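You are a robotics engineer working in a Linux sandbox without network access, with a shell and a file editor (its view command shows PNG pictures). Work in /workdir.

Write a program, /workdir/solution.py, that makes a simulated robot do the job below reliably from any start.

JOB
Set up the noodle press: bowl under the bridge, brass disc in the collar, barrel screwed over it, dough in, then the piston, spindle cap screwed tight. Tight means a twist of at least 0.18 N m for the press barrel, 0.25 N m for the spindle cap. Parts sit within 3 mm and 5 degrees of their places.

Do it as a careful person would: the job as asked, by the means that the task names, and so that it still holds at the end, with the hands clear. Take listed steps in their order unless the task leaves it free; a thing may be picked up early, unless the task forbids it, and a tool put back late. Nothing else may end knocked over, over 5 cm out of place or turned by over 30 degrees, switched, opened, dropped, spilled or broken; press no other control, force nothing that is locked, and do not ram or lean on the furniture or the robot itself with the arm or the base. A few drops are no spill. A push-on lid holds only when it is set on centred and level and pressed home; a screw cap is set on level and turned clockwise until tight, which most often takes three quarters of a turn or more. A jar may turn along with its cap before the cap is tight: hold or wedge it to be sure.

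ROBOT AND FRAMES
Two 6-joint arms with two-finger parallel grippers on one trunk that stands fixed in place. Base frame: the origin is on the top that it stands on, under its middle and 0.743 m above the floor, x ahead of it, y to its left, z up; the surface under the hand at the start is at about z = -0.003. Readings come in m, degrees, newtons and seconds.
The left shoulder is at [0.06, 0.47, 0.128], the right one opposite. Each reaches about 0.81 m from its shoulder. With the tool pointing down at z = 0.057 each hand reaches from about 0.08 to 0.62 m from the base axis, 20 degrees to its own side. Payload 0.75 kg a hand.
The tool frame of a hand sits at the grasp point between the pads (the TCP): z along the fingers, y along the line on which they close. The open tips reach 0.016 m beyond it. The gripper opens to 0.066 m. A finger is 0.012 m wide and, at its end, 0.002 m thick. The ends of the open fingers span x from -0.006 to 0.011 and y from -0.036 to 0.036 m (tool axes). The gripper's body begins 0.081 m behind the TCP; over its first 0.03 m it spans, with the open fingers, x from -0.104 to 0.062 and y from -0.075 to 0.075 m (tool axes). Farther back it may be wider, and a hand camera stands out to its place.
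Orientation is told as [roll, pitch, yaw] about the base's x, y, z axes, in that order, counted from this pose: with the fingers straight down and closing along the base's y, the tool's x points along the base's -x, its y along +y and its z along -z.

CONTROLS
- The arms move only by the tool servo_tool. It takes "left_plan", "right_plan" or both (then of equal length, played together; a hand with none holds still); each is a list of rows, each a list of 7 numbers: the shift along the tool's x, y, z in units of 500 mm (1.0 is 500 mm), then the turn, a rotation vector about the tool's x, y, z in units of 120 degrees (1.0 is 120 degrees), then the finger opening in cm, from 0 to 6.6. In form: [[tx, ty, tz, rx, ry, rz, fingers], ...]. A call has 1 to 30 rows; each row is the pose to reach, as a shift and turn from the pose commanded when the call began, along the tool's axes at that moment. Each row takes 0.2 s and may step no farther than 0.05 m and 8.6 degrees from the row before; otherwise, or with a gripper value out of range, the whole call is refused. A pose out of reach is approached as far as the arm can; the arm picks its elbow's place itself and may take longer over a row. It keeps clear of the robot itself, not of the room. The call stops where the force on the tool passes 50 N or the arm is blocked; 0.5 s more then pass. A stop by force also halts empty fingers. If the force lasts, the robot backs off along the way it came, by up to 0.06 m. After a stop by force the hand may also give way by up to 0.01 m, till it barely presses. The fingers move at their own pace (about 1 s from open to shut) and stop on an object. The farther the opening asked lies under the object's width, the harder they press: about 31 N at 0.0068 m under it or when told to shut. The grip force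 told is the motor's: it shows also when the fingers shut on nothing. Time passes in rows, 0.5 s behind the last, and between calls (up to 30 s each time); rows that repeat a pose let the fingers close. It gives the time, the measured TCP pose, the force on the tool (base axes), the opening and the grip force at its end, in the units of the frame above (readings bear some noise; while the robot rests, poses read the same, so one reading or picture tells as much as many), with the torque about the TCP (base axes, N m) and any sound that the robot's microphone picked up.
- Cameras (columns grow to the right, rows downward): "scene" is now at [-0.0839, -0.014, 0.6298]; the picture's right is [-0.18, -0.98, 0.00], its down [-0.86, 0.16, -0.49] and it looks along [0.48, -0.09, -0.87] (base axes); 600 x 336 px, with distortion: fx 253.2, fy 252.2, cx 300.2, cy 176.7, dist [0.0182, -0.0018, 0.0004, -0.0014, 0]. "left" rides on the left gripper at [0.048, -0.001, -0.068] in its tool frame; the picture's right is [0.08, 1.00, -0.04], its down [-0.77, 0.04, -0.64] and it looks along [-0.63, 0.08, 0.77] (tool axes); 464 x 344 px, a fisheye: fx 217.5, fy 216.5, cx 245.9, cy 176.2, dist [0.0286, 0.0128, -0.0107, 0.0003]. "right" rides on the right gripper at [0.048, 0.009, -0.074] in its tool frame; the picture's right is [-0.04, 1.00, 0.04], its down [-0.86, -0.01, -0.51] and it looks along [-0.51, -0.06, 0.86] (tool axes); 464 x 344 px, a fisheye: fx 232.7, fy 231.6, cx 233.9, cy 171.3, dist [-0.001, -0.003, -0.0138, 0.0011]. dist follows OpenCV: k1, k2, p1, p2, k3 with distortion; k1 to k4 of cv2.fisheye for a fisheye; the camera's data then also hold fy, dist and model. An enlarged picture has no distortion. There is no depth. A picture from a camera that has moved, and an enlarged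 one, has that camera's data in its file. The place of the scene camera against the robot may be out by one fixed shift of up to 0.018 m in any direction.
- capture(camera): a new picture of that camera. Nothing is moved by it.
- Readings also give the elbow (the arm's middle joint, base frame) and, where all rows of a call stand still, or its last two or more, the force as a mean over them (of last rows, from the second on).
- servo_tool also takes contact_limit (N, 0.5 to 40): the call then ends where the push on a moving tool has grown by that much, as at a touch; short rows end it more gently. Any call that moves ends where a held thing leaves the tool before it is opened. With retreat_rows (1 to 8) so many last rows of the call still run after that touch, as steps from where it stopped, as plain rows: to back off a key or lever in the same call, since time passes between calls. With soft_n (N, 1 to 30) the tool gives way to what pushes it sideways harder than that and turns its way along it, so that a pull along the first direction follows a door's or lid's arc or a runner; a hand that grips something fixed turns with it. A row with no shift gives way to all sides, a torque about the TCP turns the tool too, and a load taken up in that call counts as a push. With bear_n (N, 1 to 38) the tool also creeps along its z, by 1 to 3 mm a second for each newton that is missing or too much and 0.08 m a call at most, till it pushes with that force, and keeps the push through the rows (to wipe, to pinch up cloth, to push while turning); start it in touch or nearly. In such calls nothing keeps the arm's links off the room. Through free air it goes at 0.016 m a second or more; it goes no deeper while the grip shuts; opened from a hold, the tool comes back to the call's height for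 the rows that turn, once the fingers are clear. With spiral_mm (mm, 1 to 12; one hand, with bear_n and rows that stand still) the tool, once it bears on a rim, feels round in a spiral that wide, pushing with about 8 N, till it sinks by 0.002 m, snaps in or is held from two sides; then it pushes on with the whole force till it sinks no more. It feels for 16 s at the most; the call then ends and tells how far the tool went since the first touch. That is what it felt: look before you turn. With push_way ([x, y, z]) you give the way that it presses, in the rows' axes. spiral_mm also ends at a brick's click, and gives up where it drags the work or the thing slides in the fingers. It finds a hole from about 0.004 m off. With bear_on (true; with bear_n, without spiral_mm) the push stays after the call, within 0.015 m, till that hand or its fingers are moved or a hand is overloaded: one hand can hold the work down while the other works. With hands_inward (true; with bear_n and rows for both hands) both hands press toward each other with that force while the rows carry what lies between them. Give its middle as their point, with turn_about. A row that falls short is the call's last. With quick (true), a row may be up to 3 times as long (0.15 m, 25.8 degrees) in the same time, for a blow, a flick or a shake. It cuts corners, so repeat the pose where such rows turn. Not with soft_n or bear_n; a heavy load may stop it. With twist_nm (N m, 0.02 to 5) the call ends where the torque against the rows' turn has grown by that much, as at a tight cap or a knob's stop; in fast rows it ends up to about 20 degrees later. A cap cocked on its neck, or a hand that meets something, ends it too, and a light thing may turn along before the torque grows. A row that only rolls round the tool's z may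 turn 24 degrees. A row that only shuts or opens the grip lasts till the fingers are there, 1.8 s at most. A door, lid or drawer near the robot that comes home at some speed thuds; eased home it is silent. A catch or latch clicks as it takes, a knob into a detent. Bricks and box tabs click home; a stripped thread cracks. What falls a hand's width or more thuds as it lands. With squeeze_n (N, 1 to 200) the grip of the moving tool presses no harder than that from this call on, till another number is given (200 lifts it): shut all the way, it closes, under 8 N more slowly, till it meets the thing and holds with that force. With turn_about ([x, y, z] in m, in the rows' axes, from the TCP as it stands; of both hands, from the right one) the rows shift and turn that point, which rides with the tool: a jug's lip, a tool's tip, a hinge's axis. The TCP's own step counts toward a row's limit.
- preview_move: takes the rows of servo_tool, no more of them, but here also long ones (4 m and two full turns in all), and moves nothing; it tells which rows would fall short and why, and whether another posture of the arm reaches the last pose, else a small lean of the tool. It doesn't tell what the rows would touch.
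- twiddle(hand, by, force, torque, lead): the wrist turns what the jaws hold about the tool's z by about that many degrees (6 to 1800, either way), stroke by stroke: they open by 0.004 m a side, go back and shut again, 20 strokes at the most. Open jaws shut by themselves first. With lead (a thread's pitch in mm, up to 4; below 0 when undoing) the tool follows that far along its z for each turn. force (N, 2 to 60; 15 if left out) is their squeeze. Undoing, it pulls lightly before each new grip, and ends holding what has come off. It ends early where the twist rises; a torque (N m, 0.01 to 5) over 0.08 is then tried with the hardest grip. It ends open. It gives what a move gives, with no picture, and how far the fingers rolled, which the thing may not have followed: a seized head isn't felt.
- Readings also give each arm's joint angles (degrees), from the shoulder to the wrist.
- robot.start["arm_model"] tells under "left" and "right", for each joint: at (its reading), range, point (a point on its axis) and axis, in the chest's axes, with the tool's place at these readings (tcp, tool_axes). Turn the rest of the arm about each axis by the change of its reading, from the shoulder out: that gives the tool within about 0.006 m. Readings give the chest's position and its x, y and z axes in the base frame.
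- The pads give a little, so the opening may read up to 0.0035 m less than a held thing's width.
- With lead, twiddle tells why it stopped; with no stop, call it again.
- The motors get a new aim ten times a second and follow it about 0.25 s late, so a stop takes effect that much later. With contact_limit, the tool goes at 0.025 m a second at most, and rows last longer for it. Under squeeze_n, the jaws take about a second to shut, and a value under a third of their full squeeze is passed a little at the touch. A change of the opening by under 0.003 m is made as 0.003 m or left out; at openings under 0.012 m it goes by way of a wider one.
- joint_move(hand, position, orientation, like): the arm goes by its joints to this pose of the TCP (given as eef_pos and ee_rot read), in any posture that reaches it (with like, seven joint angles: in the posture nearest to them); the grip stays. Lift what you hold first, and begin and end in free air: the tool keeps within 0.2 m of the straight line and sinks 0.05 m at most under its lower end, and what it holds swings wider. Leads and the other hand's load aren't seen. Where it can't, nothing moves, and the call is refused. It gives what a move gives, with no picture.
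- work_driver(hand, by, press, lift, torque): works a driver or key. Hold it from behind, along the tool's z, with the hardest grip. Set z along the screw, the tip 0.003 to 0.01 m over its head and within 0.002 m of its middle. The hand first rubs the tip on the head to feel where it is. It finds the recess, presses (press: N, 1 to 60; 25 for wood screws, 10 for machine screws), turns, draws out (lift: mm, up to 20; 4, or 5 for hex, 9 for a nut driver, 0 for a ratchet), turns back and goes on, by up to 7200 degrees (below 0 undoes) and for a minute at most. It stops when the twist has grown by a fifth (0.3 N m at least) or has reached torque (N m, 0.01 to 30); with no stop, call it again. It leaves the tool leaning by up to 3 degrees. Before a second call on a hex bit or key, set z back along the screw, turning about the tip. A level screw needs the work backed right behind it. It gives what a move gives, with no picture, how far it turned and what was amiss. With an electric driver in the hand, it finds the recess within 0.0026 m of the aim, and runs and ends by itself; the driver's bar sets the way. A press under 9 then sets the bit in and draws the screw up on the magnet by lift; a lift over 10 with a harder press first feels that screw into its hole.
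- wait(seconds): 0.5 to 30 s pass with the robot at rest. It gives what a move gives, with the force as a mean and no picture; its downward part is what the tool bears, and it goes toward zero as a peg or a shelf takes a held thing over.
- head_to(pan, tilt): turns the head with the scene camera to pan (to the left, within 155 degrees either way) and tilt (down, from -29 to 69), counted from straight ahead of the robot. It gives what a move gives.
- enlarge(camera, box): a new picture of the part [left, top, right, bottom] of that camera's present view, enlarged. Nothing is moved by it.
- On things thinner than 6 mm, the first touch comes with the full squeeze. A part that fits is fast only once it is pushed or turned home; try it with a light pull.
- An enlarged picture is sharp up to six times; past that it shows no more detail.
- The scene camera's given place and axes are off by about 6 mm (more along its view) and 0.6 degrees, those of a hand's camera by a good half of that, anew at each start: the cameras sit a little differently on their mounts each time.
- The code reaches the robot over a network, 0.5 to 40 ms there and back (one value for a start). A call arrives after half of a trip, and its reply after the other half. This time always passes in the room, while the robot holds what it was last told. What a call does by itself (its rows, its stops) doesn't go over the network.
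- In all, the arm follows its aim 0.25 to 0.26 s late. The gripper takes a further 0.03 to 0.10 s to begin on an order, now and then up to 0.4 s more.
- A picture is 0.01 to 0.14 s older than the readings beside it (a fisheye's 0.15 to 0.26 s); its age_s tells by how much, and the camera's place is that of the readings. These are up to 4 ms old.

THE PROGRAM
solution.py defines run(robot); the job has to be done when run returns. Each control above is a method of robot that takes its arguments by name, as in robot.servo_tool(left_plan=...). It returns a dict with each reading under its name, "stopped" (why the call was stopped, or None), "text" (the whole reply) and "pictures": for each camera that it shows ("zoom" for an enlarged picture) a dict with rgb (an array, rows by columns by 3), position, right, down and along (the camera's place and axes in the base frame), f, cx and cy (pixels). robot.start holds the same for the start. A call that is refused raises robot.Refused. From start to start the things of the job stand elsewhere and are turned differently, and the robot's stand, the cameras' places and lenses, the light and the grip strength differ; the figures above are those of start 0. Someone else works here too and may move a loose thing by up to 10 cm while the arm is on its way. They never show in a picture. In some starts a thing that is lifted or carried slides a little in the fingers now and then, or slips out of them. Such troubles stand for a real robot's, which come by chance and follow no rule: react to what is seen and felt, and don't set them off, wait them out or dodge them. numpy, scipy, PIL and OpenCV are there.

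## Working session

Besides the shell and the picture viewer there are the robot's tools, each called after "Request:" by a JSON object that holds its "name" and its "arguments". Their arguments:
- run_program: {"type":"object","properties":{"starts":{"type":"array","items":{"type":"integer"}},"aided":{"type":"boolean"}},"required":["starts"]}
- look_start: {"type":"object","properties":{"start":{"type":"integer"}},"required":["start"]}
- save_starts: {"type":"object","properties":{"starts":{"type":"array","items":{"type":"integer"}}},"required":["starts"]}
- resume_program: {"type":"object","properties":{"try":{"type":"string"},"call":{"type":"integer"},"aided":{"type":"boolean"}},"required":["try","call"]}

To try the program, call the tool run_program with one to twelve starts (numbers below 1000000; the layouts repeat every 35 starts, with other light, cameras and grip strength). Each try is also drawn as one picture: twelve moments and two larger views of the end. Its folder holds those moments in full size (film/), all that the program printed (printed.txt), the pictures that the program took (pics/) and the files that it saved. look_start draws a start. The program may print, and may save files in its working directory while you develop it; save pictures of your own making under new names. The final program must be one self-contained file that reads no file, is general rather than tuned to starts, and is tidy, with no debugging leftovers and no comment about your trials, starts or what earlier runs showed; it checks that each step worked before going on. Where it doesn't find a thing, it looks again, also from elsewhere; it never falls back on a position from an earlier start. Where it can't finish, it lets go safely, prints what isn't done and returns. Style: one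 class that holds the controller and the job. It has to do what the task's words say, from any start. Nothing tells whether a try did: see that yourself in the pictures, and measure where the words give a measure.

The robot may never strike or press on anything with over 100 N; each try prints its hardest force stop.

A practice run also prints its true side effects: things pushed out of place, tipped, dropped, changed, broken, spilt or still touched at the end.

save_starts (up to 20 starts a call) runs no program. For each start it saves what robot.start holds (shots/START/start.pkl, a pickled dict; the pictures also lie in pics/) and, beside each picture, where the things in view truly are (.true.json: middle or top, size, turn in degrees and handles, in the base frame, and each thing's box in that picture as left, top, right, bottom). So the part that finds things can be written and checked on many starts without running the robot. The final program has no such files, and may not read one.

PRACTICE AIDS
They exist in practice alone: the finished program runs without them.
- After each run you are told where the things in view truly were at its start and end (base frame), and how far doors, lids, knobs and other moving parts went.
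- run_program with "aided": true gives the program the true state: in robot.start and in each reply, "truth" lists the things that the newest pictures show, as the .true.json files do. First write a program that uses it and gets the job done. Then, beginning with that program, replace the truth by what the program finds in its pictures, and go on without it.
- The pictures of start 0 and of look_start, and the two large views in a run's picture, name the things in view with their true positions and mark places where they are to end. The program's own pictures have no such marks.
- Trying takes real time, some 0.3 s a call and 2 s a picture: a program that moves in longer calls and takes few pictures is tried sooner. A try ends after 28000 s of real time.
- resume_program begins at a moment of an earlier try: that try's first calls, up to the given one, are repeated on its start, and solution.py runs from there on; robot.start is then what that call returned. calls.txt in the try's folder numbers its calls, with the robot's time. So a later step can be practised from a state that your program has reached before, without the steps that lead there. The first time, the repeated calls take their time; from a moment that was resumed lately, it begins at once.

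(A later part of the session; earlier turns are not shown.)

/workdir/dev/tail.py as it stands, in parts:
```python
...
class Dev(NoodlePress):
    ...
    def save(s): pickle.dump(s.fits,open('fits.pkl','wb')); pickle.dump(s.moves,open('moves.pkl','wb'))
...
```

```bash
cd /workdir && md5sum solution.py dev/final_c.py && python3 - <<'E'
import glob,os
from PIL import Image, ImageDraw
for s in (232,234,241):
    d=f'runs/053_start{s}'
    calls=[l.split() for l in open(d+'/calls.txt')]
    fs=sorted(glob.glob(d+'/pics/*.png'),key=lambda f:int(os.path.basename(f).split('_')[0]))
    print(s,len(calls),len(fs),[os.path.basename(f) for f in fs[-2:]],sum(c[-1]=='enlarge' for c in calls),sum(c[-1]=='capture' for c in calls))
    print([os.path.basename(f)[:-4] for f in fs if 'zoom' not in f])
    print([(c[0],c[1]) for c in calls if c[-1]=='capture'])
E
```

```text
0d079164fb7e3a3da6f6ec23a3aea71e  solution.py
0d079164fb7e3a3da6f6ec23a3aea71e  dev/final_c.py
232 795 247 ['846_zoom.png', '847_zoom.png'] 243 1
['000_scene', '000_left', '000_right', '002_scene']
[('2', '1.1')]
234 1020 325 ['1076_zoom.png', '1077_zoom.png'] 321 1
['000_scene', '000_left', '000_right', '002_scene']
[('2', '1.1')]
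241 978 310 ['1034_zoom.png', '1035_zoom.png'] 306 1
['000_scene', '000_left', '000_right', '002_scene']
[('2', '1.1')]
```

```bash
cd /workdir && cat > /tmp/sheet2.py <<'E'
import sys,glob,os
from PIL import Image, ImageDraw
s,a,b,W,out=sys.argv[1],float(sys.argv[2]),float(sys.argv[3]),int(sys.argv[4]),sys.argv[5]
step=int(sys.argv[6]) if len(sys.argv)>6 else 1
d=f'/workdir/runs/053_start{s}'
calls=[l.split() for l in open(d+'/calls.txt') if l.split()[-1]=='enlarge']
fs=sorted(glob.glob(d+'/pics/*zoom.png'),key=lambda f:int(os.path.basename(f).split('_')[0]))
P=[(c,f) for c,f in zip(calls,fs) if a<=float(c[1])<=b][::step]
n=1400//W
S=Image.new('RGB',(n*W,((len(P)+n-1)//n)*W))
for i,(c,f) in enumerate(P):
    im=Image.open(f).convert('RGB'); im.thumbnail((W,W)); ImageDraw.Draw(im).text((3,3),c[0]+' '+c[1]+'s',fill=(255,255,0)); S.paste(im,((i%n)*W,(i//n)*W))
S.save(out); print(len(P))
E
python3 /tmp/sheet2.py 234 770 1130 175 /tmp/a.png 2; python3 /tmp/sheet2.py 241 120 400 175 /tmp/b.png 2
```

```text
46
53
```

View /tmp/a.png

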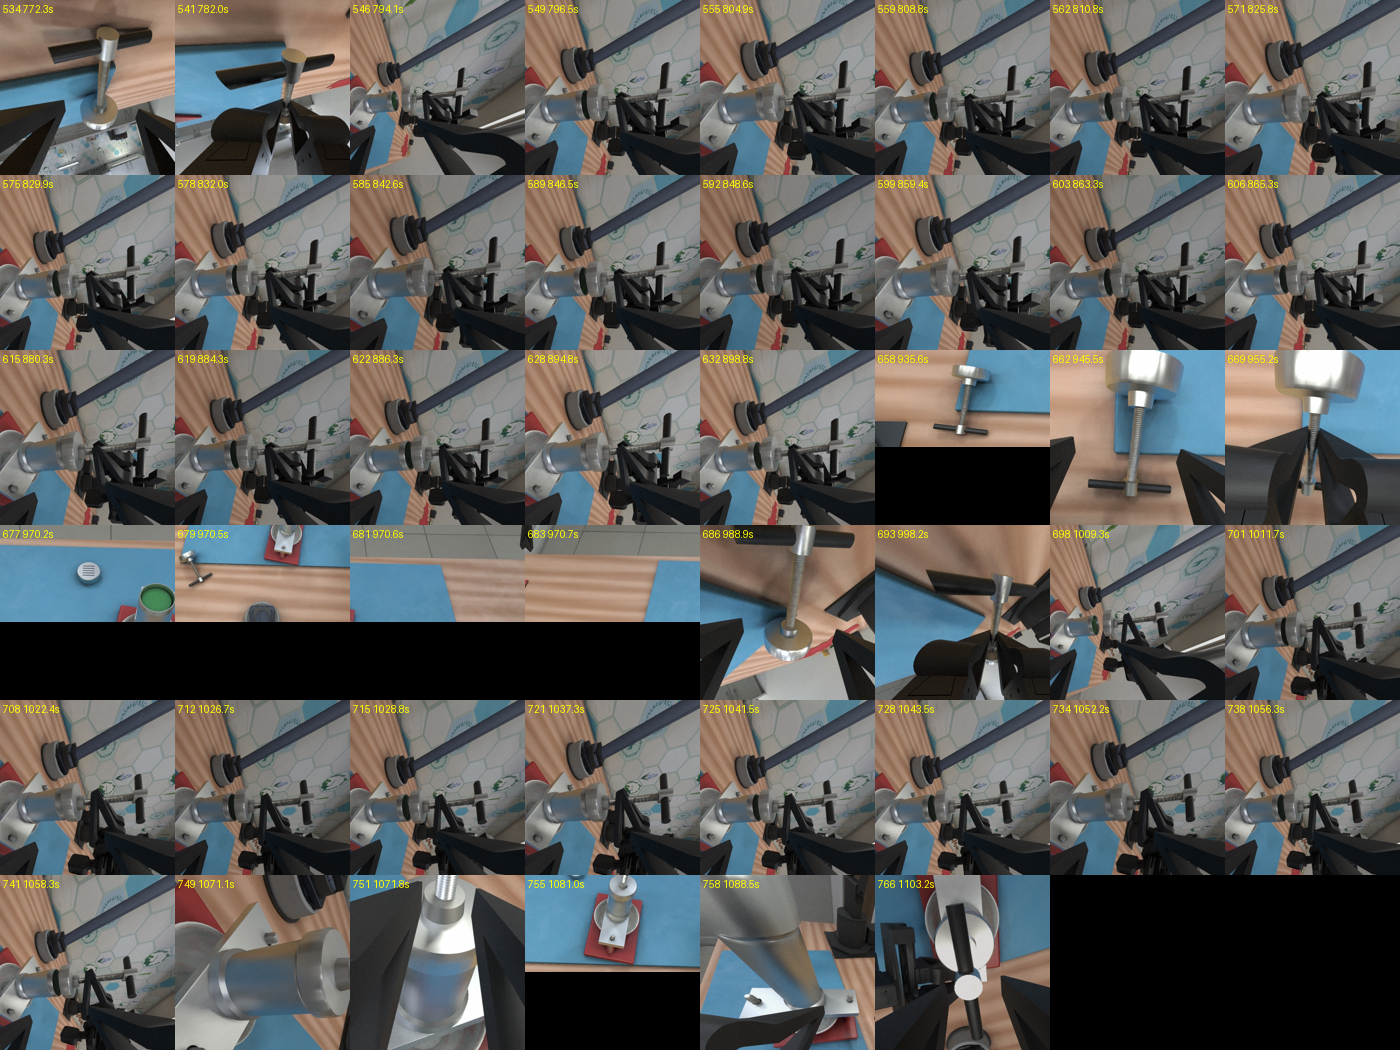

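View /tmp/b.png

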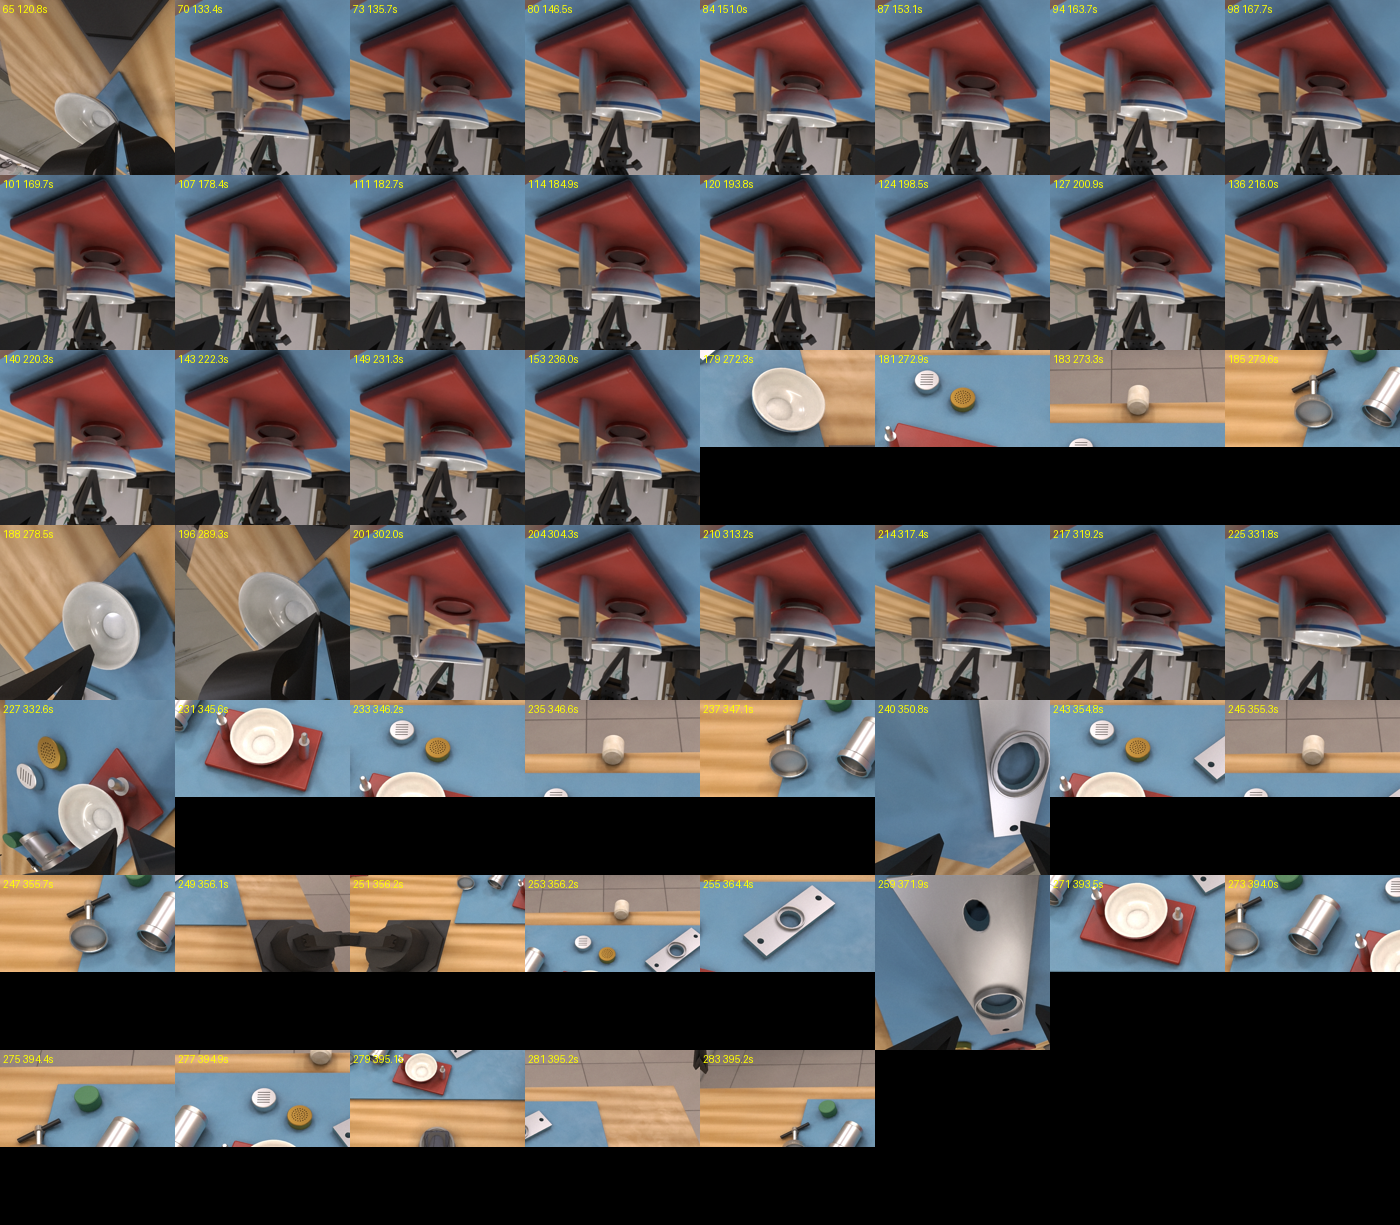

